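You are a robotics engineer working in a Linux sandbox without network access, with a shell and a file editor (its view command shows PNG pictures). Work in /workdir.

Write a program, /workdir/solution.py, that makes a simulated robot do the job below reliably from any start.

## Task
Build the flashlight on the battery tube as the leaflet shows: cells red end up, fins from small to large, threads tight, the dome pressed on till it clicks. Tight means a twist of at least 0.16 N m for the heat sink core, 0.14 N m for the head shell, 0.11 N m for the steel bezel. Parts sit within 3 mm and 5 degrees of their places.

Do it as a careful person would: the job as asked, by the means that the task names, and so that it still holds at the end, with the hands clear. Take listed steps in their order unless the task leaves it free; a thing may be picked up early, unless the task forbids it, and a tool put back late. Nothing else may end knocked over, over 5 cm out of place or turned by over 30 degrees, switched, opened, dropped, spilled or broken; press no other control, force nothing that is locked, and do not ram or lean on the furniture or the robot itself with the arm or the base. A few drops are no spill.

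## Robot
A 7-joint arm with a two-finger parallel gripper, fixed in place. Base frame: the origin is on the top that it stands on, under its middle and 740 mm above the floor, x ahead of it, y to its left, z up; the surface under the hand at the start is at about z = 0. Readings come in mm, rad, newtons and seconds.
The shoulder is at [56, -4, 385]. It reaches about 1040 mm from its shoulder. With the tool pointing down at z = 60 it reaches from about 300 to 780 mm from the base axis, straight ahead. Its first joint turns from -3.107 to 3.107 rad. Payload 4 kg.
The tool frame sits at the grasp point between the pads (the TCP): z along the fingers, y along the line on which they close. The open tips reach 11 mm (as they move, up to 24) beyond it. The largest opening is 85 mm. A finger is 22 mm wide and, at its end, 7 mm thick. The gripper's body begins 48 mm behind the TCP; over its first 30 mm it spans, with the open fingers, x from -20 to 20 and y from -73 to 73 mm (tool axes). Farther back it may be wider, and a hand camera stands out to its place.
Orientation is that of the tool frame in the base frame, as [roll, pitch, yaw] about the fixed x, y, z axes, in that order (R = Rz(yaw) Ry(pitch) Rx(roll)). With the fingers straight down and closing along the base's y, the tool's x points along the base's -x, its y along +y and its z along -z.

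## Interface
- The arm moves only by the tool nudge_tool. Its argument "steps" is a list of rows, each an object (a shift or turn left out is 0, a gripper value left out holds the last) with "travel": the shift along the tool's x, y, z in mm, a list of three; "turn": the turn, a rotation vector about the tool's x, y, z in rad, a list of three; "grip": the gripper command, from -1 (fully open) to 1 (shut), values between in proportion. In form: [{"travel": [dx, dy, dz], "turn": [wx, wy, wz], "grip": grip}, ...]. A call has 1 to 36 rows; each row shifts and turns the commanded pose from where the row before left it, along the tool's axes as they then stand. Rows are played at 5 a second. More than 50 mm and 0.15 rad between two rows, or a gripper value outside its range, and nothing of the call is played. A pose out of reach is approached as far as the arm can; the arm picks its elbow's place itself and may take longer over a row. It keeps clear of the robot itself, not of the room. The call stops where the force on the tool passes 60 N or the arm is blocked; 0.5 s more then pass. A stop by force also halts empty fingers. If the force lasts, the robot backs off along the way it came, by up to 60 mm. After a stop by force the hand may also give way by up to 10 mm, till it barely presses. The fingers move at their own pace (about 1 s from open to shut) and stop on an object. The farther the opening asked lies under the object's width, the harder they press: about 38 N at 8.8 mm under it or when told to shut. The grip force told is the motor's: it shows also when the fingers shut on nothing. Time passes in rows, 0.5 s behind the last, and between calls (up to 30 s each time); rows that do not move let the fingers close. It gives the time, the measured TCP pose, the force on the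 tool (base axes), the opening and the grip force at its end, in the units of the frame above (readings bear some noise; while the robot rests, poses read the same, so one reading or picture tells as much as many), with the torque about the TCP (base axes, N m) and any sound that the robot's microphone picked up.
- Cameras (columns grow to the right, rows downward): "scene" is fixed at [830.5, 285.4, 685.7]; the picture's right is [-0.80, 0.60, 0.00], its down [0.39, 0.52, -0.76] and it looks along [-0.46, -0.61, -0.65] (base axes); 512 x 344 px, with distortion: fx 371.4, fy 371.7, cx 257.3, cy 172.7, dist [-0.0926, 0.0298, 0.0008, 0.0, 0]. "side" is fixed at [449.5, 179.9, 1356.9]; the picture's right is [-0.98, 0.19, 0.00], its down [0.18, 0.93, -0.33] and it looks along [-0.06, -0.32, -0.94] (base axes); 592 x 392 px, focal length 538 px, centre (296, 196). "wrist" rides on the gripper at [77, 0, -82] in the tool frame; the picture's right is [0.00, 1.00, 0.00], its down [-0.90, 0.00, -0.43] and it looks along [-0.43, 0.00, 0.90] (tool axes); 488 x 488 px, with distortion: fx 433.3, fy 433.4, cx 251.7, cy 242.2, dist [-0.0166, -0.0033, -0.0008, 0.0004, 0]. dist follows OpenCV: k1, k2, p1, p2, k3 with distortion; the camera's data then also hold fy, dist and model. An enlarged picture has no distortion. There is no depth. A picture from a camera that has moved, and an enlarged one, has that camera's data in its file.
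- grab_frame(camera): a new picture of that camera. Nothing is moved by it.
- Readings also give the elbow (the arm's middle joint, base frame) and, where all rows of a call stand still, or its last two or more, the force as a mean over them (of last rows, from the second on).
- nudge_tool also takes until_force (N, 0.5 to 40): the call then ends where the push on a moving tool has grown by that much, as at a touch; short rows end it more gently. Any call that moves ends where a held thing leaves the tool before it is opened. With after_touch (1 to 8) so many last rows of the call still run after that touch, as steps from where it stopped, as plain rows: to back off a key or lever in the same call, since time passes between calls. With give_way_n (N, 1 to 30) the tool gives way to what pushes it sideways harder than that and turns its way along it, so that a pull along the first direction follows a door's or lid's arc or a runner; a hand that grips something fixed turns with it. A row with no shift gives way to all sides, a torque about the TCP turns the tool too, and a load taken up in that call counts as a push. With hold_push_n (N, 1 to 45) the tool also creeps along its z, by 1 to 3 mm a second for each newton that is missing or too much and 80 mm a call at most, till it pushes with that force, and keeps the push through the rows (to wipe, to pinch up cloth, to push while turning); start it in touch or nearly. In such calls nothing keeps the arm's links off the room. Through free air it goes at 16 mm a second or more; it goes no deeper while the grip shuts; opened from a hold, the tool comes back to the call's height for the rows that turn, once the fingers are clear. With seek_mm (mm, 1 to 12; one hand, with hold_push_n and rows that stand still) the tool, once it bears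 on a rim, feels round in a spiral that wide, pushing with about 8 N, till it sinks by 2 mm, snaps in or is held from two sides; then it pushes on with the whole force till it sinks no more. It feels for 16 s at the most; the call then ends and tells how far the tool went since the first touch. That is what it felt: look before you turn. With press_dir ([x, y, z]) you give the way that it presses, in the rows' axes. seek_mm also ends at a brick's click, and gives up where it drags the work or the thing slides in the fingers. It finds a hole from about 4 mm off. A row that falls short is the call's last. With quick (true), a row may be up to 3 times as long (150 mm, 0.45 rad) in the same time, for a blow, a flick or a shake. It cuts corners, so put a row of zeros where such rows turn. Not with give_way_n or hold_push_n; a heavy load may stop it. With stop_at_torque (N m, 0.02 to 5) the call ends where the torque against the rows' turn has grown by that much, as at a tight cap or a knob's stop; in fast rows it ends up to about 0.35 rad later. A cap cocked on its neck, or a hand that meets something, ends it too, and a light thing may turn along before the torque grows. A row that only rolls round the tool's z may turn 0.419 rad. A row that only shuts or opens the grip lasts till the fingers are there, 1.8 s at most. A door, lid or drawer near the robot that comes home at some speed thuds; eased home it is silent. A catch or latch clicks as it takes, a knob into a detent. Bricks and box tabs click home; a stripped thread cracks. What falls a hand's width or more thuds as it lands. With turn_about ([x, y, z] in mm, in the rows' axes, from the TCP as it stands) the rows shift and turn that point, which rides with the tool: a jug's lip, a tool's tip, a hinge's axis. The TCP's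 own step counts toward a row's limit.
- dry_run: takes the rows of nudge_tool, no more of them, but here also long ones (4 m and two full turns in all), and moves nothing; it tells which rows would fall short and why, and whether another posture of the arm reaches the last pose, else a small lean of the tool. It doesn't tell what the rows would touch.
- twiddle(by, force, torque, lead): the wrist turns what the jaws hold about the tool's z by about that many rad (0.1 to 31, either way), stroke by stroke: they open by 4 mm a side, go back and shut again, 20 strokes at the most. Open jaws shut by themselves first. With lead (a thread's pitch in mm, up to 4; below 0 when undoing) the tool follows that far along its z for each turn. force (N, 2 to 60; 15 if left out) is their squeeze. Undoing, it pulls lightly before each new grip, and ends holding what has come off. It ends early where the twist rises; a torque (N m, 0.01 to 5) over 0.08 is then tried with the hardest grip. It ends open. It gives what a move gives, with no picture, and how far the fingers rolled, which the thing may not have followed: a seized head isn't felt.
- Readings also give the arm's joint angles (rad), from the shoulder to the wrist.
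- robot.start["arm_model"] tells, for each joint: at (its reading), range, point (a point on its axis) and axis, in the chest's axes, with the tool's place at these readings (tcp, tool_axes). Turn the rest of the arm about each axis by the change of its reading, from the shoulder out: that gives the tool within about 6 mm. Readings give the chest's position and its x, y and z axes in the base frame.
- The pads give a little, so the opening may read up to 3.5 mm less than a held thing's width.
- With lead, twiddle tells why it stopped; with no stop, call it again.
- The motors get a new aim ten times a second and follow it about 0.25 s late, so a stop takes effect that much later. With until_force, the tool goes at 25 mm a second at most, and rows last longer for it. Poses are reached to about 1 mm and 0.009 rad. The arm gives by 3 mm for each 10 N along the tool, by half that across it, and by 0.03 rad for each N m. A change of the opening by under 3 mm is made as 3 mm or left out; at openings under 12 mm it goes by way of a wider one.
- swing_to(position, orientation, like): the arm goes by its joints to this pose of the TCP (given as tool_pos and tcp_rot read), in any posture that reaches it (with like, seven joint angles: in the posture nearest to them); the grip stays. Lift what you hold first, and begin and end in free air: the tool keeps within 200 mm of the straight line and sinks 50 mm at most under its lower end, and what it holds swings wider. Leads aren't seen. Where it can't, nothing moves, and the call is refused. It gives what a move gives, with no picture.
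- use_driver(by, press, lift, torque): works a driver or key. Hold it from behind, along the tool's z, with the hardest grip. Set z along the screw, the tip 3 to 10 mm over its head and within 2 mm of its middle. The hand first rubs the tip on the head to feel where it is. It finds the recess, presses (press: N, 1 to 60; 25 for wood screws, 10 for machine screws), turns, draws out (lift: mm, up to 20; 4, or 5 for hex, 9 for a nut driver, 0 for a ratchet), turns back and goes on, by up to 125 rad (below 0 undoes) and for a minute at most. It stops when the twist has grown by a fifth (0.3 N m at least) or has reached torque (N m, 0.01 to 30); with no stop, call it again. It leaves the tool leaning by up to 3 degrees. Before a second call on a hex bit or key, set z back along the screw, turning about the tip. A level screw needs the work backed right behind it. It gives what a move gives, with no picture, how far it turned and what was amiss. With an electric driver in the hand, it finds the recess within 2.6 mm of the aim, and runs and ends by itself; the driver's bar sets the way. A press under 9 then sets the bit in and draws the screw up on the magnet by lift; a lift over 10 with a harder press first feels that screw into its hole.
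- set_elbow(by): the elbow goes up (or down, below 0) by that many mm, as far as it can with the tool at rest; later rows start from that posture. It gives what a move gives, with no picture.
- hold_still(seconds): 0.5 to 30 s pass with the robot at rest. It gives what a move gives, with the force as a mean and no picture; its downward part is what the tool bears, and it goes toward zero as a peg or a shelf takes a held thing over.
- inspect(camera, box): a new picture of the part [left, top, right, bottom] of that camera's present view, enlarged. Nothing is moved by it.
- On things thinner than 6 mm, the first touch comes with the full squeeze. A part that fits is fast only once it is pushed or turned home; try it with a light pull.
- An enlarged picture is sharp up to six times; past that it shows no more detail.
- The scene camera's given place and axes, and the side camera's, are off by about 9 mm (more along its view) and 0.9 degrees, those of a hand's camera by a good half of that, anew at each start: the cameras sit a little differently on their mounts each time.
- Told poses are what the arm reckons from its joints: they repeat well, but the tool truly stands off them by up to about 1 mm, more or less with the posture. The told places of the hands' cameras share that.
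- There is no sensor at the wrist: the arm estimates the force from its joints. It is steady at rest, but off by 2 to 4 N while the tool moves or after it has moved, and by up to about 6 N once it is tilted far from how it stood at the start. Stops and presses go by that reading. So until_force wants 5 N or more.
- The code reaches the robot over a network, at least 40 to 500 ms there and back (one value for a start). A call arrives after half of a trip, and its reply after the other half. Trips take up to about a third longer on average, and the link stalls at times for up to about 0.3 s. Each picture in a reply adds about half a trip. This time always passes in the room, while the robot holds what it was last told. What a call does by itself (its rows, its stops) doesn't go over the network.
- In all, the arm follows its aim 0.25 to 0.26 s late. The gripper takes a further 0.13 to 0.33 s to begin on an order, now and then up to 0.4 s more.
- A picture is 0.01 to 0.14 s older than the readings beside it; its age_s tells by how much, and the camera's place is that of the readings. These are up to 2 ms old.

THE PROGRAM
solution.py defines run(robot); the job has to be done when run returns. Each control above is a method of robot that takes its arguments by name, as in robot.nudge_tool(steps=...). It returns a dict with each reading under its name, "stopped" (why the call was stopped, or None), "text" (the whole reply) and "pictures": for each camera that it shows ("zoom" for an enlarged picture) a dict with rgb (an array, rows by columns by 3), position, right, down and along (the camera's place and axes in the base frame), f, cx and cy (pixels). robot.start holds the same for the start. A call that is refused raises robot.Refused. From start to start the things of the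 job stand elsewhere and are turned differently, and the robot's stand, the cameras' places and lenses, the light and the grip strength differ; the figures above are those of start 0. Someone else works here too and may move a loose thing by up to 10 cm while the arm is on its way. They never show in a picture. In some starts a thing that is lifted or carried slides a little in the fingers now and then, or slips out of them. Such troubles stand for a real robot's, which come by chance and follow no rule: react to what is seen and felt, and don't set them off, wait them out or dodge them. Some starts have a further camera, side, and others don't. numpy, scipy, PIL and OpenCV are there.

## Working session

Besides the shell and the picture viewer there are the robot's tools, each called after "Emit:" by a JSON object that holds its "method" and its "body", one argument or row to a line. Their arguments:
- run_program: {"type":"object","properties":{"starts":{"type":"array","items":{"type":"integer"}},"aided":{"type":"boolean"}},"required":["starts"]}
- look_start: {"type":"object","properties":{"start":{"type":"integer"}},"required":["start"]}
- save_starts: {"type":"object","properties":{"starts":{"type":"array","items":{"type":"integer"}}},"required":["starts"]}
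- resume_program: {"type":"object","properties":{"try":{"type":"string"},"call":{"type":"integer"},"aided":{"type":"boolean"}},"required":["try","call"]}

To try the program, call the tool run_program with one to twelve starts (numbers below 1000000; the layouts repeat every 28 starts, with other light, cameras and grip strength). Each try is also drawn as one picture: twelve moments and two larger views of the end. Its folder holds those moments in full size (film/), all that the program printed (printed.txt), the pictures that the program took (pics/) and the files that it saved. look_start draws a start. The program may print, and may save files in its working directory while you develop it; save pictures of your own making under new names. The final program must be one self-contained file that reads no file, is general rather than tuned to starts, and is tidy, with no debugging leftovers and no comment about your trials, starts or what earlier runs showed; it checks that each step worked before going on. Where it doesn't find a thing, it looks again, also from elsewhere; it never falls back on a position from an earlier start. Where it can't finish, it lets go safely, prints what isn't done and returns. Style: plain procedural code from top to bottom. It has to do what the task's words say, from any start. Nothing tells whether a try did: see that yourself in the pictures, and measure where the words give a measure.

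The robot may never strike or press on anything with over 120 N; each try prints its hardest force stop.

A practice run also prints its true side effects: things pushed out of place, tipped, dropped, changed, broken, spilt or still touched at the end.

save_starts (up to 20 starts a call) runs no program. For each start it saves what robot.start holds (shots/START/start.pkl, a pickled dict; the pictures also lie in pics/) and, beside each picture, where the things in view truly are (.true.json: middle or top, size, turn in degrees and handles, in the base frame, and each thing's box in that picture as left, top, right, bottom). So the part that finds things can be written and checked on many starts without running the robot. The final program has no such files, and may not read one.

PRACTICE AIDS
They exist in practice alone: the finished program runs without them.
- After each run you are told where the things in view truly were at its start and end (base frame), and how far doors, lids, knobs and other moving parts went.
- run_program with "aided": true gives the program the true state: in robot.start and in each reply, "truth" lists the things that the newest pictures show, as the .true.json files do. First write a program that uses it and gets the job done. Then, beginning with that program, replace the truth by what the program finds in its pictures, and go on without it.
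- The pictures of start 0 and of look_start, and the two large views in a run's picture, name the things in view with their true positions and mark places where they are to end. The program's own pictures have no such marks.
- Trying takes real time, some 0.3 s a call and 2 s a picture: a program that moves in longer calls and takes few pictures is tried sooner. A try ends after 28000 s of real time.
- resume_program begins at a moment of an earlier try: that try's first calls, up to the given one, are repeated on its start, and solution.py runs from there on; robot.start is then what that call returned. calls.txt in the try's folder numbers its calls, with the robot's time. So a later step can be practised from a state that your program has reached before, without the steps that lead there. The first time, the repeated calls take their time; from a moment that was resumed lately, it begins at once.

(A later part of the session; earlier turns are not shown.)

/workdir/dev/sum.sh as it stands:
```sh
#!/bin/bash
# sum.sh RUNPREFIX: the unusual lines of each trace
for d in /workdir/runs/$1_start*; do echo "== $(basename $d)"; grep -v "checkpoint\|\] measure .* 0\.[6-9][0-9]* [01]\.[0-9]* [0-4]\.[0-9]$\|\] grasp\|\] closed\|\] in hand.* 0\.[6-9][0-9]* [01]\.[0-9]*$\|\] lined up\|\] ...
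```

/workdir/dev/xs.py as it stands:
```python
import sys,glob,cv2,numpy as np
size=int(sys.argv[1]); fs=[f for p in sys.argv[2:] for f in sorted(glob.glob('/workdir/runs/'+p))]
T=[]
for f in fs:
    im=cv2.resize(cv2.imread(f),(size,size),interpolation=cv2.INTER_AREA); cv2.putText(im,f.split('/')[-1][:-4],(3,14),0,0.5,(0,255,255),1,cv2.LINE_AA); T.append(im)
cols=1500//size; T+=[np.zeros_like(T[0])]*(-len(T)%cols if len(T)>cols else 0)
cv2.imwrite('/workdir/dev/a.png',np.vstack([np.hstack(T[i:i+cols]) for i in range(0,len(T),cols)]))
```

```bash
cd /workdir; for s in 5 20; do echo == $s; cut -c1-170 runs/035_start$s/trace.txt | sed -n '3,60p'; done; dev/py dev/xs.py 250 '035*/x_*.png'
```

```text
== 5
[119 180s] ---- checkpoint 0 cell cpu 20
[123 205s] measure gasket 0.86 1.0 0.5
[125 206s] measure gasket 0.87 1.0 0.2
[127 208s] measure gasket 0.86 1.0 0.3
[127 208s] grasp gasket (([ 184.45, -281.95, 11. ]), ([0., 0., 1.])) [ 0.01 2.88 0. 70.4 ] None
[131 216s] closed 52.3 52.4 [ 0.05 0.45 -0.62]
[132 217s] whisked [21.8 7.09 12.35] 51.1 None
[137 223s] measure gasket 0.87 1.0 1.9
[145 237s] measure gasket 0.88 0.99 0.2
[145 237s] grasp gasket (([ 204.76, -275.8 , 12.83]), ([0.23, 0.07, 0.97])) [ 2.7 4.71 0. 15.7 ] None
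[149 245s] closed 4.3 7.7 [ 0.29 -1.07 2.3 ]
[150 247s] RESULT (1.4, -3.8) 0 [[0.0, 11.0, 0.0], [21.0, 13.0, 0.24]] 4.3
[157 259s] in hand gasket [-0.49 1.54 -0.9 ] [-0.03 0. -1. ] 0.5 0.89
[157 259s] in hand gasket [-1.05 1.94 -0.91] [-0. -0.02 -1. ] 0.74 0.88
[164 269s] measure gasket 0.87 1.0 0.5
[167 275s] measure gasket 0.89 1.0 0.1
[167 275s] grasp gasket (([ 185.17, -281.7 , 11. ]), ([0., 0., 1.])) [ 3.22 1.83 0. 70.4 ] None
[171 283s] closed 52.3 52.4 [ 0.53 -0.2 0.88]
[172 284s] ! nudge_tool stopped in row 3: the held thing left the tool; the commanded pose is now the measured one [] [0.1, -0.5, 1.9]
[172 284s] whisked [-10.74 7.7 15.05] 49.9 stopped in row 3: the held thing left the tool; the commanded pose is now the measured one
[178 293s] measure gasket 0.87 1.0 3.4
[181 295s] measure gasket 0.87 1.0 0.6
[183 297s] measure gasket 0.87 1.0 0.2
[185 298s] measure gasket 0.87 1.0 0.1
[187 300s] measure gasket 0.86 1.0 0.1
[187 300s] RESULT (2.4, -3.8) 1 [[1.0, 11.0, 0.0], [12.0, 12.9, 0.24], [12.0, 12.5, 0.24], [12.0, 12.4, 0.24], [12.0, 12.4, 0.24], [12.0, 12.4, 0.24]] 69.8
== 20
[79 132s] ---- checkpoint 0 cell cpu 19
[83 157s] measure gasket 0.87 1.0 0.6
[85 159s] measure gasket 0.88 1.0 0.3
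[87 161s] measure gasket 0.88 1.0 0.3
[87 161s] grasp gasket (([ 83.96, -332.54, 11. ]), ([0., 0., 1.])) [ 0.01 2.88 0. 70.4 ] None
[91 168s] closed 52.5 52.4 [0.54 0.64 1.08]
[92 170s] whisked [21.58 -0.82 12.75] 51.4 None
[97 175s] measure gasket 0.87 1.0 1.0
[105 190s] measure gasket 0.86 1.0 0.4
[105 190s] grasp gasket (([ 105.48, -333.58, 13. ]), ([0.24, 0. , 0.97])) [ 2.06 4.71 0. 15.7 ] None
[109 198s] closed 6.7 7.7 [ 0.41 0.06 -0.36]
[110 200s] RESULT (1.4, -3.8) 0 [[0.0, 11.0, 0.0], [21.0, 13.1, 0.24]] 6.7
[117 212s] in hand gasket [0.17 0.55 0.08] [ 0. 0. -1.] 0.74 0.85
[124 223s] measure gasket 0.89 1.0 0.6
[125 226s] posture True [-0.11 0.01 -0.15 -0.01 1.43 -0.05 -1.42] 61
[129 231s] measure gasket 0.86 1.0 0.3
[129 231s] grasp gasket (([ 84.82, -332.5 , 11. ]), ([0., 0., 1.])) [ 5.96 3.67 0.12 70.4 ] None
[133 239s] closed 52.2 52.4 [-0.89 0.59 0.41]
[134 241s] whisked [15.51 14.78 12.51] 50.3 None
[137 245s] posture True [-0.09 0.01 -0.11 -0.01 0.86 -0.05 -0.85] 0
[139 250s] posture True [ 0.36 0.05 0.5 0.01 -1.06 0.19 1.05] 5
[143 256s] measure gasket 0.87 1.0 1.7
[150 269s] measure gasket 0.86 1.0 0.5
[150 269s] grasp gasket (([ 100.2 , -318.97, 12.93]), ([0.18, 0.17, 0.97])) [ 2.9 4.71 0. 15.7 ] None
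[154 277s] closed 3.7 7.7 [0.3 0.18 2.15]
[155 279s] RESULT (2.4, -3.8) 1 [[1.0, 11.0, 0.0], [21.0, 12.9, 0.24]] 3.7
[160 288s] in hand gasket [ 0.36 1.48 -0.52] [-0. 0.02 -1. ] 0.74 0.89
[167 299s] measure gasket 0.87 0.99 0.6
[169 301s] measure gasket 0.87 1.0 0.3
[169 301s] grasp gasket (([ 83.94, -332.38, 11. ]), ([0., 0., 1.])) [ 5.94 3.14 -0.12 70.4 ] None
[173 308s] closed 52.5 52.4 [ 0.43 -0.09 0.41]
[174 310s] whisked [20.76 5.53 12.21] 52.5 None
[179 316s] measure gasket 0.57 0.73 19.0
[179 316s] measure gasket 0.76 0.98 22.2
[179 316s] search gasket [ 104.7 -326.86 14. ]
[188 330s] measure gasket 0.88 1.0 0.3
[191 333s] measure gasket 0.88 1.0 0.3
[191 333s] grasp gasket (([ 84.4, -332.1, 11. ]), ([0., 0., 1.])) [ 5.79 2.62 0. 70.4 ] None
[195 341s] closed 52.5 52.4 [0.6 0.6 0.08]
[196 342s] whisked [-20.7 5.39 13.25] 52.5 None
[201 349s] measure gasket 0.48 0.49 17.8
[201 349s] measure gasket 0.66 0.87 21.5
[201 349s] search gasket [ 63.7 -326.7 14. ]
[212 366s] measure gasket 0.89 1.0 0.2
[214 368s] measure gasket 0.88 1.0 0.1
[214 368s] grasp gasket (([ 84.59, -332.35, 11. ]), ([0., 0., 1.])) [14.89 3.14 -0.12 70.4 ] None
[218 376s] closed 52.5 52.4 [-0.41 0.18 0.11]
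[219 377s] whisked [20.87 5.46 12.41] 52.5 None
[224 383s] measure gasket 0.52 0.63 19.0
[224 383s] measure gasket 0.75 0.97 23.2
[224 383s] search gasket [ 105.46 -326.89 14. ]
[233 397s] measure gasket 0.89 1.0 0.3
[235 399s] measure gasket 0.88 1.0 0.3
[235 399s] grasp gasket (([ 84.14, -332.19, 11. ]), ([0., 0., 1.])) [ 3.12 2.88 0. 70.4 ] None
[239 406s] closed 52.5 52.4 [ 0.16 -0.41 -0.02]
[240 408s] whisked [22.13 0.09 11.85] 52.5 None
[245 414s] measure gasket 0.53 0.62 19.0
[245 414s] measure gasket 0.68 0.87 22.3
```

View /workdir/dev/a.png

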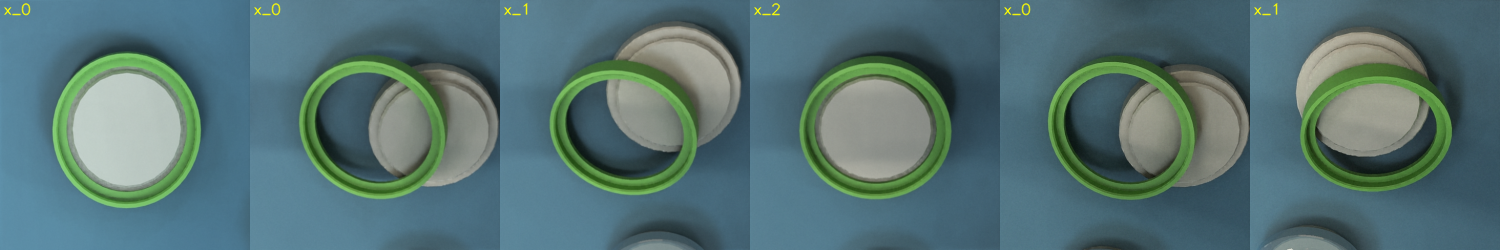

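```bash
cd /workdir; dev/sum.sh 033 170 | awk '/^== /{p=($2=="033_start1"||$2=="033_start8"||$2=="033_start4")} p' | head -150
```

```text
== 033_start1
[87 140s] stock [] 20
[99 162s] ! nudge_tool stopped in row 7: the held thing left the tool; the commanded pose is now the measured one [] [0.5, -1.1, -0.8]
[100 164s] search cell [ 149.3 -394.3 131.4]
[142 232s] seat cell [ 0.14 2.11 -0.21] [-0.02 -0.05 1. ] 0.58 0.39
[149 243s] missed stopped in row 9: the force on the tool changed by as much as was asked; the commanded pose now lies on the row's line, as far along as the tool got [ 0
[157 254s] missed stopped in row 9: the force on the tool changed by as much as was asked; the commanded pose now lies on the row's line, as far along as the tool got [ 0
[165 264s] missed stopped in row 10: the force on the tool changed by as much as was asked; the commanded pose now lies on the row's line, as far along as the tool got [ 
[173 276s] missed stopped in row 10: the force on the tool changed by as much as was asked; the commanded pose now lies on the row's line, as far along as the tool got [0
[181 286s] missed stopped in row 10: the force on the tool changed by as much as was asked; the commanded pose now lies on the row's line, as far along as the tool got [-
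[189 297s] missed stopped in row 10: the force on the tool changed by as much as was asked; the commanded pose now lies on the row's line, as far along as the tool got [ 
[197 308s] missed stopped in row 10: the force on the tool changed by as much as was asked; the commanded pose now lies on the row's line, as far along as the tool got [-
[205 319s] missed stopped in row 10: the force on the tool changed by as much as was asked; the commanded pose now lies on the row's line, as far along as the tool got [0
[213 330s] missed stopped in row 10: the force on the tool changed by as much as was asked; the commanded pose now lies on the row's line, as far along as the tool got [0
[221 340s] missed stopped in row 3: the force on the tool changed by as much as was asked; the commanded pose now lies on the row's line, as far along as the tool got [ 3
[229 351s] missed stopped in row 10: the force on the tool changed by as much as was asked; the commanded pose now lies on the row's line, as far along as the tool got [ 
[237 362s] missed stopped in row 3: the force on the tool changed by as much as was asked; the commanded pose now lies on the row's line, as far along as the tool got [ 3
[245 371s] missed stopped in row 3: the force on the tool changed by as much as was asked; the commanded pose now lies on the row's line, as far along as the tool got [ 4
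[253 383s] missed stopped in row 10: the force on the tool changed by as much as was asked; the commanded pose now lies on the row's line, as far along as the tool got [ 
[261 394s] missed stopped in row 10: the force on the tool changed by as much as was asked; the commanded pose now lies on the row's line, as far along as the tool got [ 
[269 405s] missed stopped in row 10: the force on the tool changed by as much as was asked; the commanded pose now lies on the row's line, as far along as the tool got [0
[288 439s] stood cell (([ 538.95, -262. , 5.78]), ([-0.01, 0. , 1. ])) [ 538.56 -261.39 6. ]
[303 468s] ! nudge_tool stopped in row 4: the held thing left the tool; the commanded pose is now the measured one [] [2.9, -2.6, -0.1]
[303 468s] fell short [ 434.6 -200. 206.6] [ 405.98 -182.98 218.4 ] [-0.47 0.53 0.03 1.88 -0.02 0.73 -0. ] [-0.49 0.45 0. 1.96 -0. 0.73 -0.04]
[304 470s] search cell [ 434.6 -200. 206.6]
[341 531s] stood board (([ 539.02, -170.86, 6.09]), ([-0., 0., 1.])) [ 538.48 -171.39 6. ]
[352 547s] ! nudge_tool stopped in row 7: the held thing left the tool; the commanded pose is now the measured one [] [1.7, -0.5, 0.2]
[353 549s] search board [ 539.1 -169.9 85.9]
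[393 618s] stood core (([ 538.93, -171.58, 6.54]), ([-0., 0., 1.])) [ 538.48 -171.39 6. ]
[413 660s] ! nudge_tool stopped in row 7: the held thing left the tool; the commanded pose is now the measured one [] [0.6, 0.3, -0.8]
[414 662s] search core [ 538.4 -171.5 120.1]
[427 683s] ! nudge_tool stopped in row 7: the held thing left the tool; the commanded pose is now the measured one [] [1.4, 0.6, 0.1]
[428 685s] search core [ 538. -171.4 119.3]
[491 904s] sought [ 0.49 -1.33 -0.01] -0.005986420825252026
[531 986s] sought [-0.93 -0.53 0.01] 0.011016369577362184
[573 1068s] sought [ 2.12 -1.69 14.23] 14.228463716913382
[578 1073s] in hand spacer [ 0.54 -0.21 0.53] [ 0.07 -0. -1. ] 0.34 0.46
[585 1085s] stood spacer (([ 539.26, -261.12, 10.9 ]), ([-0., -0., 1.])) [ 538.56 -261.39 6. ]
[605 1135s] sought [ 1.75 1.38 14.87] 14.868981066683915
[610 1140s] in hand spacer [-0.37 -0. 0.54] [ 0.14 0. -0.99] 0.48 0.55
[613 1164s] sought [ 0.93 -1.13 14.43] 14.434999313082784
[621 1176s] stood spacer (([ 538.91, -170.96, 11.34]), ([ 0., -0., 1.])) [ 538.48 -171.39 6. ]
[646 1222s] ! nudge_tool stopped in row 2: it sank and bears again, or is held from two sides; the commanded pose is now the measured one [] [0.0, -0.7, 2.5] time: 1222.5
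[646 1222s] sought [1. 0.29 0.4 ] 0.395563781883709
[718 1337s] in hand shell [-0.04 -0.16 -0.04] [ 0. 0. -1.] 0.59 0.8
[718 1337s] in hand shell [-0.04 -0.15 -0.05] [ 0. 0. -1.] 0.59 0.8
[718 1337s] in hand shell [-0.08 -0.15 -0.02] [ 0. 0. -1.] 0.59 0.81
[760 1503s] whisked 2.9445492110156066 [ 234.63 -282.32 6. ] [ 49.5 -49.5 14. ] 51.5 None
[791 1552s] missed None [0.58 0.84 7.44]
[795 1558s] measure lens 0.57 0.95 0.8
[804 1572s] in hand lens [ 0.74 -0.16 1.17] [-0.36 0.01 -0.93] 0.34 0.34
[806 1577s] stood lens (([ 239.15, -291.18, 1.09]), ([-0.01, -0. , 1. ])) [ 238.59 -291.67 6. ]
[814 1588s] measure lens 0.86 0.86 7.6
[845 1638s] in hand bezel [0.45 0.11 0.13] [-0.52 -0. -0.86] 0.18 0.54
[845 1638s] in hand bezel [ 5.08 -0.01 0.29] [-0.71 -0. -0.7 ] 0.2 0.73
[845 1638s] in hand bezel [-4.78 -0.88 16.9 ] [-0.38 0.03 -0.92] 0.25 0.87
[847 1641s] stood bezel (([ 238.16, -292. , 24.69]), ([-0., -0., 1.])) [ 238.59 -291.67 6. ]
[854 1651s] measure bezel 0.05 0.19 8.4
[854 1651s] measure bezel 0.12 0.33 5.2
[854 1651s] search bezel [ 238.16 -292. 21. ]
[865 1666s] measure bezel 0.42 0.54 0.7
[865 1666s] measure bezel 0.41 0.72 1.7
[865 1666s] search bezel [ 205.27 -259.72 27.92]
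[878 1685s] measure bezel 0.12 0.97 6.7
[878 1685s] measure bezel 0.12 0.98 6.9
[878 1685s] search bezel [ 370.76 -290.42 32.56]
[890 1701s] measure bezel 0.33 0.62 6.5
[890 1701s] measure bezel 0.41 0.63 10.9
[890 1701s] search bezel [ 207.7 -254.88 15. ]
[903 1720s] measure bezel 0.12 0.98 7.1
[903 1720s] measure bezel 0.13 0.98 7.6
[903 1720s] search bezel [ 371.14 -289.97 32.46]
[913 1734s] measure bezel 0.1 0.39 10.8
[913 1734s] measure bezel 0.12 0.27 7.6
[913 1734s] search bezel [ 406.64 -388.65 34.35]
[927 1757s] measure bezel 0.12 1.0 3.9
[927 1757s] measure bezel 0.16 0.95 6.8
[927 1757s] search bezel [ 376.23 -306.13 30.52]
[942 1785s] measure bezel 0.11 0.33 7.7
[942 1785s] measure bezel 0.15 0.24 7.8
[942 1785s] search bezel [ 407.8 -388.63 34.32]
[956 1808s] measure bezel 0.12 0.98 3.9
[956 1808s] measure bezel 0.16 0.97 5.3
[956 1808s] search bezel [ 376.83 -305.61 26.74]
[962 1815s] FAILED un build(job) ~~~~~^^^^^ File "solution.py", line 1501, in build fit_part(job, name, seat) ~~~~~~~~^^^^^^^^^^^^^^^^^ File "solution.py", line 1450, in 
== 033_start4
[88 150s] FAILED Traceback (most recent call last): File "solution.py", line 1559, in run prepare(job) ~~~~~~~^^^^^ File "solution.py", line 1491, in prepare job.pockets 
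== 033_start8
[84 166s] stock [('shell', 0.22), ('cell', 0.13)] 20
[124 246s] seat cell [-0.88 0.38 -0.26] [-0. -0.01 1. ] 0.56 0.36
[141 283s] ! nudge_tool stopped in row 7: the arm was blocked; the commanded pose is now the measured one [] [-1.8, -3.0, -3.7]
[144 290s] ! nudge_tool stopped in row 7: the arm was blocked (hand on something outside); the commanded pose is now the measured one [] [-2.3, -2.7, -2.8]
[147 295s] ! nudge_tool stopped in row 6: the arm was blocked (hand on something outside); the commanded pose is now the measured one [] [-1.4, -2.1, -3.2]
[150 302s] ! nudge_tool stopped in row 6: the arm was blocked (hand on something outside); the commanded pose is now the measured one [] [-1.9, -3.8, -2.6]
[153 307s] ! nudge_tool stopped in row 6: the held thing left the tool; the commanded pose is now the measured one ['heard: thud'] [-1.1, -3.5, -3.0]
[154 310s] search cell [ 524.4 -276.2 135.4]
[164 330s] measure cell 0.86 0.34 6.1
[209 416s] ! nudge_tool stopped in row 6: the force on the tool passed its limit at 71 N (the readings are from after the stop); the commanded pose is now the measured on
[215 427s] missed stopped in row 7: the force on the tool changed by as much as was asked; the commanded pose now lies on the row's line, as far along as the tool got [-6
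[222 438s] missed stopped in row 3: the force on the tool changed by as much as was asked; the commanded pose now lies on the row's line, as far along as the tool got [-7
[229 450s] missed stopped in row 7: the force on the tool changed by as much as was asked; the commanded pose now lies on the row's line, as far along as the tool got [-2
[236 460s] missed stopped in row 3: the force on the tool changed by as much as was asked; the commanded pose now lies on the row's line, as far along as the tool got [-8
[243 472s] missed stopped in row 8: the force on the tool changed by as much as was asked; the commanded pose now lies on the row's line, as far along as the tool got [-1
[248 479s] measure core 0.63 0.53 11.8
[248 479s] measure core 0.63 0.53 11.7
[248 479s] search core [ 698.82 -429.05 23.62]
[260 504s] measure core 0.59 0.49 2.2
[274 535s] in hand core [-0.05 0.21 -0.29] [ 1. -0. -0.02] 0.48 0.63
[274 535s] in hand core [-0.13 0.21 -0.15] [ 1. 0. -0.02] 0.48 0.62
[274 535s] in hand core [-0.09 0.18 -0.22] [ 1. 0. -0.02] 0.48 0.62
[276 541s] stood core (([ 538.69, -263.35, 23.09]), ([ 0.02, -0.04, 1. ])) [ 537.03 -263.14 6. ]
[285 556s] measure core 0.74 0.74 5.7
[422 922s] ! nudge_tool stopped in row 2: it sank and bears again, or is held from two sides; the commanded pose is now the measured one [] [-0.9, 0.7, 1.5] time: 922.5 t
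[422 922s] sought [0.11 0.44 0.93] 0.9312905423774964
[483 1034s] in hand centring ring [-0.08 0.13 -0. ] [ 0.02 0. -1. ] 0.59 0.17
[483 1034s] in hand centring ring [ 0.1 0.14 -0.26] [ 0.03 0. -1. ] 0.59 0.17
[483 1034s] in hand centring ring [ 20.73 -1.3 -13.55] [ 0.91 0.01 -0.41] 0.34 0.71
[507 1077s] in hand shell [-0.09 0.14 0.07] [-0. -0. -1.] 0.55 0.8
[507 1077s] in hand shell [-0.12 0.15 0.09] [-0. -0. -1.] 0.55 0.8
[507 1077s] in hand shell [-0.15 0.15 0.14] [-0. -0. -1.] 0.55 0.8
[515 1184s] seat shell [1.04 0.47 0.35] [0.01 0.01 1. ] 0.58 0.74
[550 1251s] whisked 3.3998003313248026 [ 123.28 -268.27 6. ] [-60.62 -35. 14. ] 51.2 None
[652 1540s] DONE
```

```bash
cd /workdir; sed -n '4,34p' runs/033_start1/trace.txt | sed 's/stopped in row \([0-9]*\): the force on the tool changed.*got/TOUCH \1/' | cut -c1-170; sed -n '/\[26[0-9] /,/\[30[0-9] /p' runs/033_start1/trace.txt | sed 's/stopped in row \([0-9]*\): the force on the tool changed.*got/TOUCH \1/' | cut -c1-170 | head -20; ls runs/033_start1 | head -30; cat dev/fits.py
```

```text
[83 137s] pockets 0.05830191107642629 0.9122843755721534 0.0009481190184179351
[85 139s] pockets 0.018610942565992064 0.926492330572476 0.0009481190184179351
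[87 140s] pockets 0.10727583380979065 0.990355091708845 0.0009481190184179351
[87 140s] stock [] 20
[87 140s] ---- checkpoint 0 cell cpu 20
[94 153s] measure cell 0.85 0.86 1.0
[94 153s] grasp cell (([ 149.33, -394.78, 0. ]), ([0., 0., 1.])) [ 0.04 2.62 0. 36.4 ] None
[98 160s] closed 18.3 18.4 [-0.33 -0.12 0.08]
[99 162s] ! nudge_tool stopped in row 7: the held thing left the tool; the commanded pose is now the measured one [] [0.5, -1.1, -0.8]
[100 164s] search cell [ 149.3 -394.3 131.4]
[108 175s] measure cell 0.87 0.91 0.6
[108 175s] grasp cell (([ 454.86, -365.42, 0. ]), ([0., 0., 1.])) [ 0.01 3.14 0. 36.4 ] None
[112 183s] closed 17.9 18.4 [-0.06 0.22 0.78]
[117 189s] in hand cell [-0.1 1.03 -0.26] [-0. -0.02 -1. ] 0.77 0.75
[118 190s] lined up cell [ 0.01 -0.03 9.66] [ 0. -0. 1.]
[119 198s] lowered cell False [-0.19 0.27 14.26] -1.2429072289195204
[122 200s] seat cell [-0.09 -0.71 -0.08] [0. 0.02 1. ] 0.66 0.48
[122 200s] ---- checkpoint 1 cell cpu 23
[125 204s] measure cell 0.88 0.92 0.9
[125 204s] grasp cell (([ 364.05, -355.44, 0. ]), ([0., 0., 1.])) [ 0.01 3.14 0. 36.4 ] None
[129 212s] closed 18.3 18.4 [ 0.35 -0.16 -0.22]
[134 218s] in hand cell [ 0.2 0.49 -0.01] [ 0. -0.01 -1. ] 0.71 0.76
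[138 223s] lined up cell [0.32 0.24 7.51] [-0. -0. 1.]
[139 230s] lowered cell False [-0.22 -0.01 13. ] -2.495050192426177
[142 232s] seat cell [ 0.14 2.11 -0.21] [-0.02 -0.05 1. ] 0.58 0.39
[142 232s] ---- checkpoint 2 cell cpu 23
[147 239s] measure cell 0.85 0.86 2.3
[147 239s] grasp cell (([ 181.15, -389.76, 9.53]), ([1. , 0.02, 0.01])) [ 9.57 3.14 1.01 36.4 ] (0.6, 6.699999999999999)
[149 243s] missed TOUCH 9 [ 0.87 0.42 12.34]
[155 250s] measure cell 0.87 0.91 0.8
[155 250s] grasp cell (([ 181.17, -389.52, 9.49]), ([1. , 0.02, 0.01])) [10.02 3.14 1.01 36.4 ] (0.45, 6.699999999999999)
[261 394s] missed TOUCH 10 [ 0.09 0.75 10.94]
[267 401s] measure cell 0.85 0.91 1.1
[267 401s] grasp cell (([ 181.04, -389.79, 9.43]), ([1. , 0.02, 0.01])) [15.84 3.14 1.36 36.4 ] (0.45, 6.699999999999999)
[269 405s] missed TOUCH 10 [0.63 1.58 7.76]
[276 414s] measure cell 0.85 0.92 1.3
[276 414s] grasp cell (([ 181.03, -389.56, 9.25]), ([1. , 0.02, 0.01])) [15.99 2.88 1.36 26.4 ] (0.8, 2.8)
[280 421s] closed 18.3 18.4 [0.41 0.25 0.04]
[282 426s] posture True [-0.34 0.07 -0.47 -0.01 -0.25 0.28 0.38] 3
[283 428s] posture True [-0.67 0.31 -1.04 -0.02 0.3 0.72 -0.07] 0
[286 434s] in hand cell [-0.57 0.21 0.06] [ 0.98 -0. -0.21] 0.76 0.52
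[288 439s] stood cell (([ 538.95, -262. , 5.78]), ([-0.01, 0. , 1. ])) [ 538.56 -261.39 6. ]
[297 457s] measure cell 0.88 0.57 0.8
[297 457s] grasp cell (([ 538.26, -261.52, 6. ]), ([0., 0., 1.])) [ 0. 3.14 0. 36.4 ] None
[301 465s] closed 17.9 18.4 [ 0.34 -0.18 -0.02]
calls.txt
film
film.png
fit_0094.pkl
fit_0108.pkl
fit_0117.pkl
fit_0122.pkl
fit_0125.pkl
fit_0134.pkl
fit_0142.pkl
fit_0147.pkl
fit_0155.pkl
fit_0163.pkl
fit_0171.pkl
fit_0179.pkl
fit_0187.pkl
fit_0195.pkl
fit_0203.pkl
fit_0211.pkl
fit_0219.pkl
fit_0227.pkl
fit_0235.pkl
fit_0243.pkl
fit_0251.pkl
fit_0259.pkl
fit_0267.pkl
fit_0276.pkl
fit_0286.pkl
fit_0297.pkl
fit_0312.pkl
"""fits.py RUN [call numbers or names...]: overlays of saved fits -> dev/a.png"""
from d import *
def tiles(run,sel,size=300,raw=False):
    out=[]
    for f in sorted(glob.glob(f'/workdir/runs/{run}/fit_*.pkl')):
        n=int(f[-8:-4]); name,v,prior,fit,sol=ld(f)
        if sel and not any((s.isdigit() and int(s)==n) or s==name or ('-' in s and int(s.split('-')[0])<=n<=int(s.split('-')[1])) for s in sel): continue
        sh=SHAPES[name]; im=overlay(v,sh,fit.pose,[(SHAPES[a],p) for a,p in sol],size=size)
        if raw: out.append(overlay(v,sh,fit.pose,size=size,col=None))
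        cv2.putText(im,f'{run[-3:]} {n} {name[:8]} {fit.edges:.2f} {fit.paint:.2f}',(3,14),0,0.48,(255,255,0),1,cv2.LINE_AA); out.append(im)
    return out
def sheet_out(T,cols=5):
    T=T+[np.zeros_like(T[0])]*(-len(T)%cols if len(T)>cols else 0)
    cv2.imwrite('/workdir/dev/a.png',np.vstack([np.hstack(T[i:i+cols]) for i in range(0,len(T),cols)])[...,::-1])
if __name__=='__main__':
    a=sys.argv[1:]; raw='-r' in a; a=[x for x in a if x!='-r']; size=300
    if a[0].startswith('-s'): size=int(a.pop(0)[2:])
    T=[]
    for part in ' '.join(a).split(' + '):
        p=[x.replace('_',' ') if i else x for i,x in enumerate(part.split())]; T+=tiles(p[0],p[1:],size,raw)
    sheet_out(T,1500//size)
```

```bash
cd /workdir; dev/py dev/fits.py -s300 033_start1 94 147 267 795 804 814 836 845 854 865 ; grep -n "bezel" runs/033_start1/trace.txt | head -8 | cut -c1-200; ls runs/033_start1/fit_08* | tr '\n' ' '
```

```text
310:[830 1613s] ---- checkpoint 18 bezel cpu 54
311:[836 1621s] measure bezel 0.79 0.64 0.7
312:[836 1621s] grasp bezel (([ 101.06, -150.06, 6. ]), ([0., 0., 1.])) [ 4.41 2.88 -0.56 77.2 ] None
314:[845 1638s] in hand bezel [0.45 0.11 0.13] [-0.52 -0. -0.86] 0.18 0.54
315:[845 1638s] in hand bezel [ 5.08 -0.01 0.29] [-0.71 -0. -0.7 ] 0.2 0.73
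316:[845 1638s] in hand bezel [-4.78 -0.88 16.9 ] [-0.38 0.03 -0.92] 0.25 0.87
317:[847 1641s] stood bezel (([ 238.16, -292. , 24.69]), ([-0., -0., 1.])) [ 238.59 -291.67 6. ]
318:[854 1651s] measure bezel 0.05 0.19 8.4
runs/033_start1/fit_0804.pkl runs/033_start1/fit_0814.pkl runs/033_start1/fit_0816.pkl runs/033_start1/fit_0825.pkl runs/033_start1/fit_0830.pkl runs/033_start1/fit_0836.pkl runs/033_start1/fit_0845.pkl runs/033_start1/fit_0854.pkl runs/033_start1/fit_0865.pkl runs/033_start1/fit_0878.pkl runs/033_start1/fit_0890.pkl 
```

View /workdir/dev/a.png

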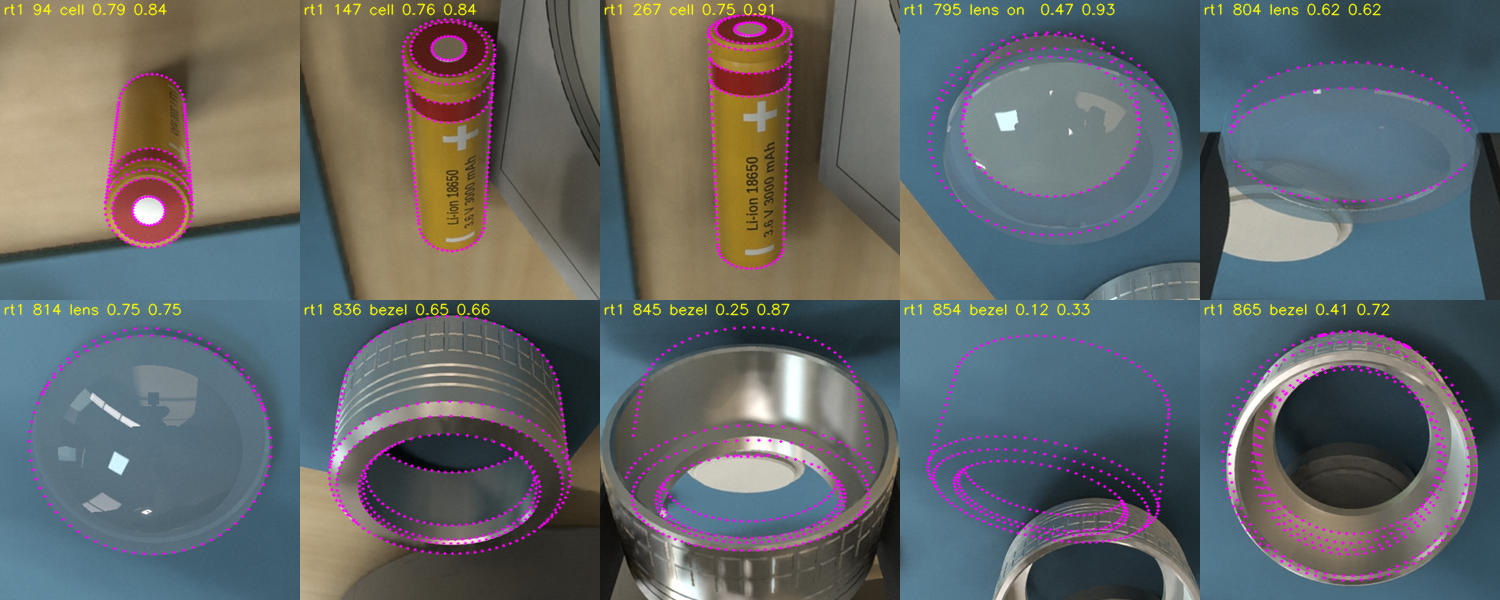

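```bash
cd /workdir; sed -n '836,848p;786,806p' runs/033_start1/log.txt | cut -c1-230; sed -n '/\[7[89][0-9] /,/\[80[0-9] /p' runs/033_start1/trace.txt | cut -c1-200 | head -14
```

```text
789 nudge_tool {'steps': 3, 'until_force': 8} | time=1547.7 tool_pos=[184.7, -149.8, 39.4] force=[1.7, -0.1, 1.2] ft_torque=[0.2, 0.44, 0.0] gripper_width=65.1 stopped=None
790 nudge_tool {'steps': 1} | time=1549.8 tool_pos=[184.8, -148.6, 44.5] force=[5.1, 0.8, 14.1] ft_torque=[-0.03, 0.6, 0.15] gripper_width=37.1 stopped=None
791 nudge_tool {'steps': 1} | time=1552.2 tool_pos=[184.8, -148.6, 46.1] force=[1.5, 0.4, 0.7] ft_torque=[-0.2, 0.52, 0.1] gripper_width=65.1 stopped=None
792 nudge_tool {'steps': 3} | time=1553.7 tool_pos=[184.0, -149.6, 99.8] force=[1.1, -1.1, -0.8] ft_torque=[0.25, 0.25, -0.09] gripper_width=65.1 stopped=None
793 nudge_tool {'steps': 6} | time=1556.5 tool_pos=[186.7, -150.5, 129.1] force=[2.7, 1.2, -1.5] ft_torque=[-0.08, 0.7, 0.11] gripper_width=65.1 stopped=None
794 nudge_tool {'steps': 1} | time=1557.6 tool_pos=[186.3, -150.6, 99.2] force=[0.8, 0.0, 1.6] ft_torque=[-0.04, 0.33, 0.13] gripper_width=65.1 stopped=None
795 inspect {'camera': 'wrist', 'box': [137, 75, 353, 291]} | time=None tool_pos=None force=None ft_torque=None gripper_width=None stopped=None
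796 nudge_tool {'steps': 1} | time=1559.2 tool_pos=[187.1, -151.1, 83.3] force=[1.6, 0.0, 3.6] ft_torque=[0.05, 0.13, 0.11] gripper_width=65.1 stopped=None
797 nudge_tool {'steps': 10, 'until_force': 8} | time=1561.9 tool_pos=[186.8, -150.3, 42.1] force=[2.4, -1.4, 1.9] ft_torque=[0.19, 0.73, 0.16] gripper_width=65.1 stopped=None
798 nudge_tool {'steps': 3, 'until_force': 8} | time=1563.3 tool_pos=[186.3, -151.9, 39.2] force=[0.3, -0.7, 0.2] ft_torque=[0.21, 0.42, 0.02] gripper_width=65.1 stopped=None
799 nudge_tool {'steps': 1} | time=1565.5 tool_pos=[186.2, -151.8, 39.3] force=[0.2, -0.3, 0.2] ft_torque=[0.11, 0.45, 0.04] gripper_width=46.8 stopped=None
800 nudge_tool {'steps': 7} | time=1567.7 tool_pos=[186.4, -152.0, 89.5] force=[1.8, -0.4, -0.1] ft_torque=[0.11, 0.53, 0.24] gripper_width=46.8 stopped=None
801 nudge_tool {'steps': 2} | time=1569.0 tool_pos=[187.0, -151.9, 149.4] force=[1.6, 0.1, -0.5] ft_torque=[-0.08, 0.7, 0.03] gripper_width=46.8 stopped=None
802 nudge_tool {'steps': 4} | time=1570.5 tool_pos=[240.0, -292.4, 146.1] force=[1.2, 0.9, -0.2] ft_torque=[-0.02, 0.42, 0.17] gripper_width=46.8 stopped=None
803 nudge_tool {'steps': 2} | time=1571.7 tool_pos=[240.4, -292.1, 55.8] force=[0.2, -0.7, 1.1] ft_torque=[0.1, 0.36, 0.0] gripper_width=46.8 stopped=None
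804 inspect {'camera': 'wrist', 'box': [96, 183, 386, 473]} | time=None tool_pos=None force=None ft_torque=None gripper_width=None stopped=None
805 nudge_tool {'steps': 2, 'until_force': 8} | time=1573.5 tool_pos=[251.1, -297.3, 47.9] force=[0.1, -0.3, 1.6] ft_torque=[-0.04, 0.09, 0.07] gripper_width=46.8 stopped=None
806 nudge_tool {'steps': 16, 'until_force': 6} | time=1577.4 tool_pos=[250.9, -298.3, 32.3] force=[1.6, -0.8, 3.9] ft_torque=[0.02, 0.4, 0.17] gripper_width=46.8 stopped=stopped in row 16: the force on the tool changed by as much 
807 nudge_tool {'steps': 1} | time=1578.7 tool_pos=[251.0, -298.3, 32.1] force=[2.4, -0.7, 1.4] ft_torque=[0.15, 0.52, 0.33] gripper_width=58.5 stopped=None
808 nudge_tool {'steps': 4} | time=1580.3 tool_pos=[250.9, -298.1, 92.8] force=[1.1, 0.7, 0.8] ft_torque=[-0.2, 0.33, 0.11] gripper_width=58.5 stopped=None
809 nudge_tool {'steps': 1} | time=1581.7 tool_pos=[251.1, -298.0, 92.0] force=[0.7, 1.6, 1.7] ft_torque=[-0.29, 0.18, 0.1] gripper_width=65.5 stopped=None
839 nudge_tool {'steps': 3, 'until_force': 8} | time=1627.2 tool_pos=[102.6, -154.1, 36.3] force=[1.8, 0.0, 1.3] ft_torque=[0.03, 0.49, 0.26] gripper_width=77.6 stopped=None
840 nudge_tool {'steps': 1} | time=1629.5 tool_pos=[102.5, -154.3, 36.4] force=[2.5, -0.2, 1.1] ft_torque=[0.09, 0.66, 0.25] gripper_width=59.3 stopped=None
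841 nudge_tool {'steps': 7} | time=1631.7 tool_pos=[104.7, -158.6, 84.7] force=[5.6, -5.1, -6.8] ft_torque=[0.01, 0.31, -0.22] gripper_width=58.9 stopped=None
842 nudge_tool {'steps': 2} | time=1633.7 tool_pos=[102.9, -154.5, 145.7] force=[1.8, 0.3, -1.1] ft_torque=[0.12, 0.47, 0.4] gripper_width=58.1 stopped=None
843 nudge_tool {'steps': 6} | time=1636.4 tool_pos=[241.5, -295.6, 152.1] force=[-0.6, 0.4, -0.9] ft_torque=[-0.01, 0.22, 0.13] gripper_width=58.1 stopped=None
844 nudge_tool {'steps': 2} | time=1637.6 tool_pos=[241.2, -295.1, 61.7] force=[-0.5, -1.4, 0.1] ft_torque=[0.2, 0.04, 0.09] gripper_width=58.1 stopped=None
845 inspect {'camera': 'wrist', 'box': [59, 123, 423, 487]} | time=None tool_pos=None force=None ft_torque=None gripper_width=None stopped=None
846 nudge_tool {'steps': 2, 'until_force': 8} | time=1639.5 tool_pos=[241.2, -295.2, 55.1] force=[1.8, -0.1, 2.7] ft_torque=[0.07, 0.3, 0.23] gripper_width=58.1 stopped=stopped in row 2: the force on the tool changed by as much as
847 nudge_tool {'steps': 16, 'until_force': 6} | time=1640.8 tool_pos=[241.2, -295.2, 55.1] force=[1.9, 0.5, 2.1] ft_torque=[0.04, 0.38, 0.25] gripper_width=58.1 stopped=stopped in row 3: the force on the tool changed by as much a
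848 nudge_tool {'steps': 1} | time=1642.2 tool_pos=[241.2, -295.2, 55.1] force=[1.9, 0.4, 2.1] ft_torque=[0.04, 0.4, 0.26] gripper_width=70.6 stopped=None
849 nudge_tool {'steps': 4} | time=1643.9 tool_pos=[241.4, -295.0, 115.1] force=[0.7, -0.2, -0.9] ft_torque=[0.26, 0.52, -0.03] gripper_width=70.6 stopped=None
850 nudge_tool {'steps': 1} | time=1645.3 tool_pos=[241.4, -295.1, 114.7] force=[0.6, -0.3, -0.9] ft_torque=[0.27, 0.5, -0.05] gripper_width=77.6 stopped=None
851 nudge_tool {'steps': 5} | time=1647.8 tool_pos=[239.5, -291.9, 152.1] force=[0.6, -0.7, 0.7] ft_torque=[0.19, 0.25, -0.01] gripper_width=77.6 stopped=None
[782 1536s] seat gasket [ 0.84 -0.26 1.73] [0. 0. 1.] 0.8 0.99
[782 1536s] ---- checkpoint 17 lens cpu 53
[786 1542s] measure lens 0.83 0.9 0.8
[786 1542s] grasp lens (([ 185.16, -150.74, 14. ]), ([0., 0., 1.])) [ 0.81 2.88 -0.24 65.2 ] None
[790 1550s] closed 37.1 47.2 [0.58 0.84 5.84]
[791 1552s] missed None [0.58 0.84 7.44]
[795 1558s] measure lens 0.57 0.95 0.8
[795 1558s] grasp lens (([ 185.07, -150.83, 14. ]), ([0., 0., 1.])) [ 3.31 3.4 -0.38 65.2 ] None
[799 1566s] closed 46.8 47.2 [-0.28 -0.34 0.1 ]
[804 1572s] in hand lens [ 0.74 -0.16 1.17] [-0.36 0.01 -0.93] 0.34 0.34
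```

```bash
cd /workdir; sed -n '/\[12[5-9] /,/\[28[0-9] /p' runs/033_start8/trace.txt | sed 's/stopped in row \([0-9]*\): the force on the tool changed.*got/TOUCH \1/; s/; the commanded pose is now the measured one//' | cut -c1-170; sed -n '136,142p;206,210p' runs/033_start8/log.txt | cut -c1-200
```

```text
[127 254s] posture True [-0.35 0.07 -0.5 -0.01 0.73 0.17 -0.68] 29
[132 262s] measure cell 0.8 0.91 2.5
[132 262s] grasp cell (([ 395.53, -273.88, 9.88]), ([-0.36, 0.92, 0.15])) [ 7.54 3.14 1.36 36.4 ] (0.45, 6.699999999999999)
[136 271s] closed 17.9 18.4 [-0.3 -0.08 0.81]
[140 281s] posture True [-0.3 0.09 -0.55 -0.02 0.31 -0.29 -0.17] 657
[141 283s] ! nudge_tool stopped in row 7: the arm was blocked [] [-1.8, -3.0, -3.7]
[143 287s] posture False [-0.31 0.09 -0.58 -0.01 0.33 -0.31 -0.18] 656
[144 290s] ! nudge_tool stopped in row 7: the arm was blocked (hand on something outside) [] [-2.3, -2.7, -2.8]
[146 293s] posture False [-0.32 0.09 -0.58 -0.01 0.35 -0.32 -0.18] 687
[147 295s] ! nudge_tool stopped in row 6: the arm was blocked (hand on something outside) [] [-1.4, -2.1, -3.2]
[149 298s] posture False [-0.32 0.1 -0.59 -0.01 0.35 -0.32 -0.2 ] 686
[150 302s] ! nudge_tool stopped in row 6: the arm was blocked (hand on something outside) [] [-1.9, -3.8, -2.6]
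[152 305s] posture False [-0.33 0.1 -0.62 -0.02 0.36 -0.33 -0.2 ] 661
[153 307s] ! nudge_tool stopped in row 6: the held thing left the tool ['heard: thud'] [-1.1, -3.5, -3.0]
[154 310s] search cell [ 524.4 -276.2 135.4]
[164 330s] measure cell 0.86 0.34 6.1
[164 330s] grasp cell (([ 537.62, -263.22, 6. ]), ([0., 0., 1.])) [ 0.12 0. 0. 36.4 ] None
[167 334s] measure cell 0.87 0.51 0.6
[167 334s] grasp cell (([ 537.61, -262.72, 6. ]), ([0., 0., 1.])) [ 0. 3.14 0. 36.4 ] None
[171 343s] closed 17.9 18.4 [ 0.19 -0.08 0.48]
[175 349s] in hand cell [ 0.04 -0.26 0.06] [-0. 0.01 -1. ] 0.69 0.8
[180 356s] lined up cell [ 0.23 -0.23 5.64] [0. 0. 1.]
[181 362s] lowered cell False [ 0.23 -0.63 13.84] -1.6558474384498965
[184 366s] seat cell [ 0.4 1.56 -0.35] [-0. -0.02 1. ] 0.69 0.68
[184 366s] ---- checkpoint 3 board cpu 26
[187 372s] measure board 0.89 0.9 2.0
[187 372s] grasp board (([668.21, 42.17, 0. ]), ([0., 0., 1.])) [ 0. 3.14 0. 37.2 ] None
[191 380s] closed 19.2 19.2 [-0.41 -0.07 -0.42]
[195 387s] in hand board [-0.5 0.17 0.2 ] [-0.01 -0. -1. ] 0.79 0.73
[196 389s] lined up board [-0.25 -0.22 9.7 ] [-0. 0. 1.]
[197 393s] lowered board False [ 0.05 -0.02 -0.4 ] -0.403772205423536
[200 397s] seat board [-0.08 0.29 -0.57] [ 0. -0. 1.] 0.81 0.93
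[200 397s] ---- checkpoint 4 core cpu 27
[204 407s] posture True [ 0.02 -0.01 0.17 0.02 -0.16 -0. 0.03] 17
[209 416s] ! nudge_tool stopped in row 6: the force on the tool passed its limit at 71 N (the readings are from after the stop) [] [0.3, -0.1, 3.4]
[211 421s] posture False [ 0. 0.03 0.14 -0.05 -0.16 0.05 0.03] 19
[213 423s] measure core 0.61 0.51 3.3
[213 423s] grasp core (([ 708.23, -395.31, 29.48]), ([-0.27, -0.95, -0.16])) [15.23 3.4 1.54 52. ] (0.45, 2.8)
[215 427s] missed TOUCH 7 [-6.72 4.44 20.09]
[218 432s] posture False [ 0.01 0. 0.14 -0. -0.15 0.02 0.04] 23
[220 434s] measure core 0.6 0.51 0.3
[220 434s] grasp core (([ 707.82, -395.56, 29.55]), ([-0.26, -0.95, -0.17])) [11.78 3.4 1.54 52. ] (0.6, 14.5)
[222 438s] missed TOUCH 3 [-7.62 2.76 43.04]
[225 443s] posture False [ 0.02 0. 0.14 -0.01 -0.13 0.02 0.03] 21
[227 445s] measure core 0.6 0.5 0.2
[227 445s] grasp core (([ 708.12, -395.27, 29.39]), ([-0.26, -0.95, -0.16])) [12.23 3.4 1.54 52. ] (0.45, 14.5)
[229 450s] missed TOUCH 7 [-2.76 1.82 23.34]
[232 454s] posture False [ 0.02 -0.01 0.13 0. -0.13 0.01 0.02] 23
[234 456s] measure core 0.61 0.52 0.5
[234 456s] grasp core (([ 708.02, -395.24, 29.62]), ([-0.26, -0.95, -0.16])) [14.28 3.4 1.54 52. ] (0.6, 14.5)
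[236 460s] missed TOUCH 3 [-8.04 1.61 42.48]
[239 465s] posture False [ 0.02 -0.01 0.13 0.01 -0.13 0.01 0.04] 20
[241 467s] measure core 0.61 0.5 0.3
[241 467s] grasp core (([ 708.11, -395.28, 29.39]), ([-0.26, -0.95, -0.16])) [14.73 3.4 1.54 52. ] (0.45, 14.5)
[243 472s] missed TOUCH 8 [-1.64 2.62 19.67]
[246 477s] posture False [-0. 0.02 0.11 -0.03 -0.13 0.03 0.03] 45
[248 479s] measure core 0.63 0.53 11.8
[248 479s] measure core 0.63 0.53 11.7
[248 479s] search core [ 698.82 -429.05 23.62]
[260 504s] measure core 0.59 0.49 2.2
[260 504s] grasp core (([ 722.01, -399.86, 29.21]), ([-0.35, -0.92, -0.15])) [13.27 3.4 1.54 52. ] (0.45, 14.5)
[264 514s] closed 33.5 34 [-0.48 0.31 -0.41]
[267 523s] posture True [ 0.22 0.03 0.43 0.01 0.26 0.24 -0.58] 47
[274 535s] in hand core [-0.05 0.21 -0.29] [ 1. -0. -0.02] 0.48 0.63
[274 535s] in hand core [-0.13 0.21 -0.15] [ 1. 0. -0.02] 0.48 0.62
[274 535s] in hand core [-0.09 0.18 -0.22] [ 1. 0. -0.02] 0.48 0.62
[276 541s] stood core (([ 538.69, -263.35, 23.09]), ([ 0.02, -0.04, 1. ])) [ 537.03 -263.14 6. ]
[285 556s] measure core 0.74 0.74 5.7
138 nudge_tool {'steps': 2} | time=274.7 tool_pos=[384.1, -245.9, 144.7] force=[-0.2, -1.4, -0.2] ft_torque=[0.31, 0.03, -0.05] gripper_width=17.9 stopped=None
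139 nudge_tool {'steps': 8} | time=277.4 tool_pos=[424.0, -202.1, 183.3] force=[-1.4, 0.9, -1.3] ft_torque=[-0.11, -0.11, -0.02] gripper_width=17.9 stopped=None
140 nudge_tool {'steps': 7} | time=280.6 tool_pos=[523.1, -277.0, 363.5] force=[-1.4, -2.9, -2.8] ft_torque=[0.4, -0.18, 0.41] gripper_width=17.9 stopped=None
141 nudge_tool {'steps': 7} | time=282.8 tool_pos=[524.4, -276.6, 157.5] force=[-1.8, -3.0, -3.7] ft_torque=[0.47, -0.26, 0.45] gripper_width=17.9 stopped=stopped in row 7: the arm was blocked; the co
142 nudge_tool {'steps': 5} | time=285.9 tool_pos=[525.0, -277.7, 367.6] force=[-2.0, -3.5, -3.3] ft_torque=[0.3, -0.27, 0.37] gripper_width=17.9 stopped=None
143 nudge_tool {'steps': 1} | time=287.2 tool_pos=[523.5, -278.4, 365.2] force=[-2.3, -2.3, -2.9] ft_torque=[0.29, -0.31, 0.29] gripper_width=17.9 stopped=None
144 nudge_tool {'steps': 7} | time=289.6 tool_pos=[523.4, -279.0, 137.6] force=[-2.3, -2.7, -2.8] ft_torque=[0.28, -0.2, 0.28] gripper_width=17.9 stopped=stopped in row 7: the arm was blocked (hand on
208 swing_to {} | time=413.8 tool_pos=[656.1, -430.5, 359.1] force=[-0.3, -0.5, -1.3] ft_torque=[0.22, -0.1, 0.17] gripper_width=52.0 stopped=None
209 nudge_tool {'steps': 6} | time=416.0 tool_pos=[664.3, -430.0, 150.5] force=[0.3, -0.1, 3.4] ft_torque=[0.0, 0.26, 0.22] gripper_width=52.0 stopped=stopped in row 6: the force on the tool passed it
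210 nudge_tool {'steps': 7} | time=418.8 tool_pos=[661.1, -437.6, 447.2] force=[-0.3, -0.6, -0.6] ft_torque=[0.22, 0.0, 0.07] gripper_width=52.0 stopped=None
211 nudge_tool {'steps': 5} | time=420.9 tool_pos=[676.3, -427.5, 275.7] force=[-1.4, -0.3, 0.9] ft_torque=[0.09, -0.09, 0.1] gripper_width=52.0 stopped=None
212 nudge_tool {'steps': 4} | time=422.8 tool_pos=[676.4, -423.1, 95.9] force=[-0.7, -1.4, 0.4] ft_torque=[0.24, -0.01, 0.15] gripper_width=52.0 stopped=None
```

```bash
cd /workdir; cat > /tmp/v.py <<'E'
import cv2, numpy as np
a=cv2.imread('/workdir/shots/1/pics/000_scene.png'); b=cv2.imread('/workdir/shots/8/pics/000_scene.png')
cv2.imwrite('/workdir/dev/a.png', np.hstack([cv2.resize(x,None,fx=1.5,fy=1.5,interpolation=cv2.INTER_CUBIC) for x in (a,b)]))
E
ls shots/1/pics; python3 /tmp/v.py
```

```text
000_scene.json
000_scene.png
000_scene.true.json
000_side.json
000_side.png
000_side.true.json
000_wrist.json
000_wrist.png
000_wrist.true.json
```

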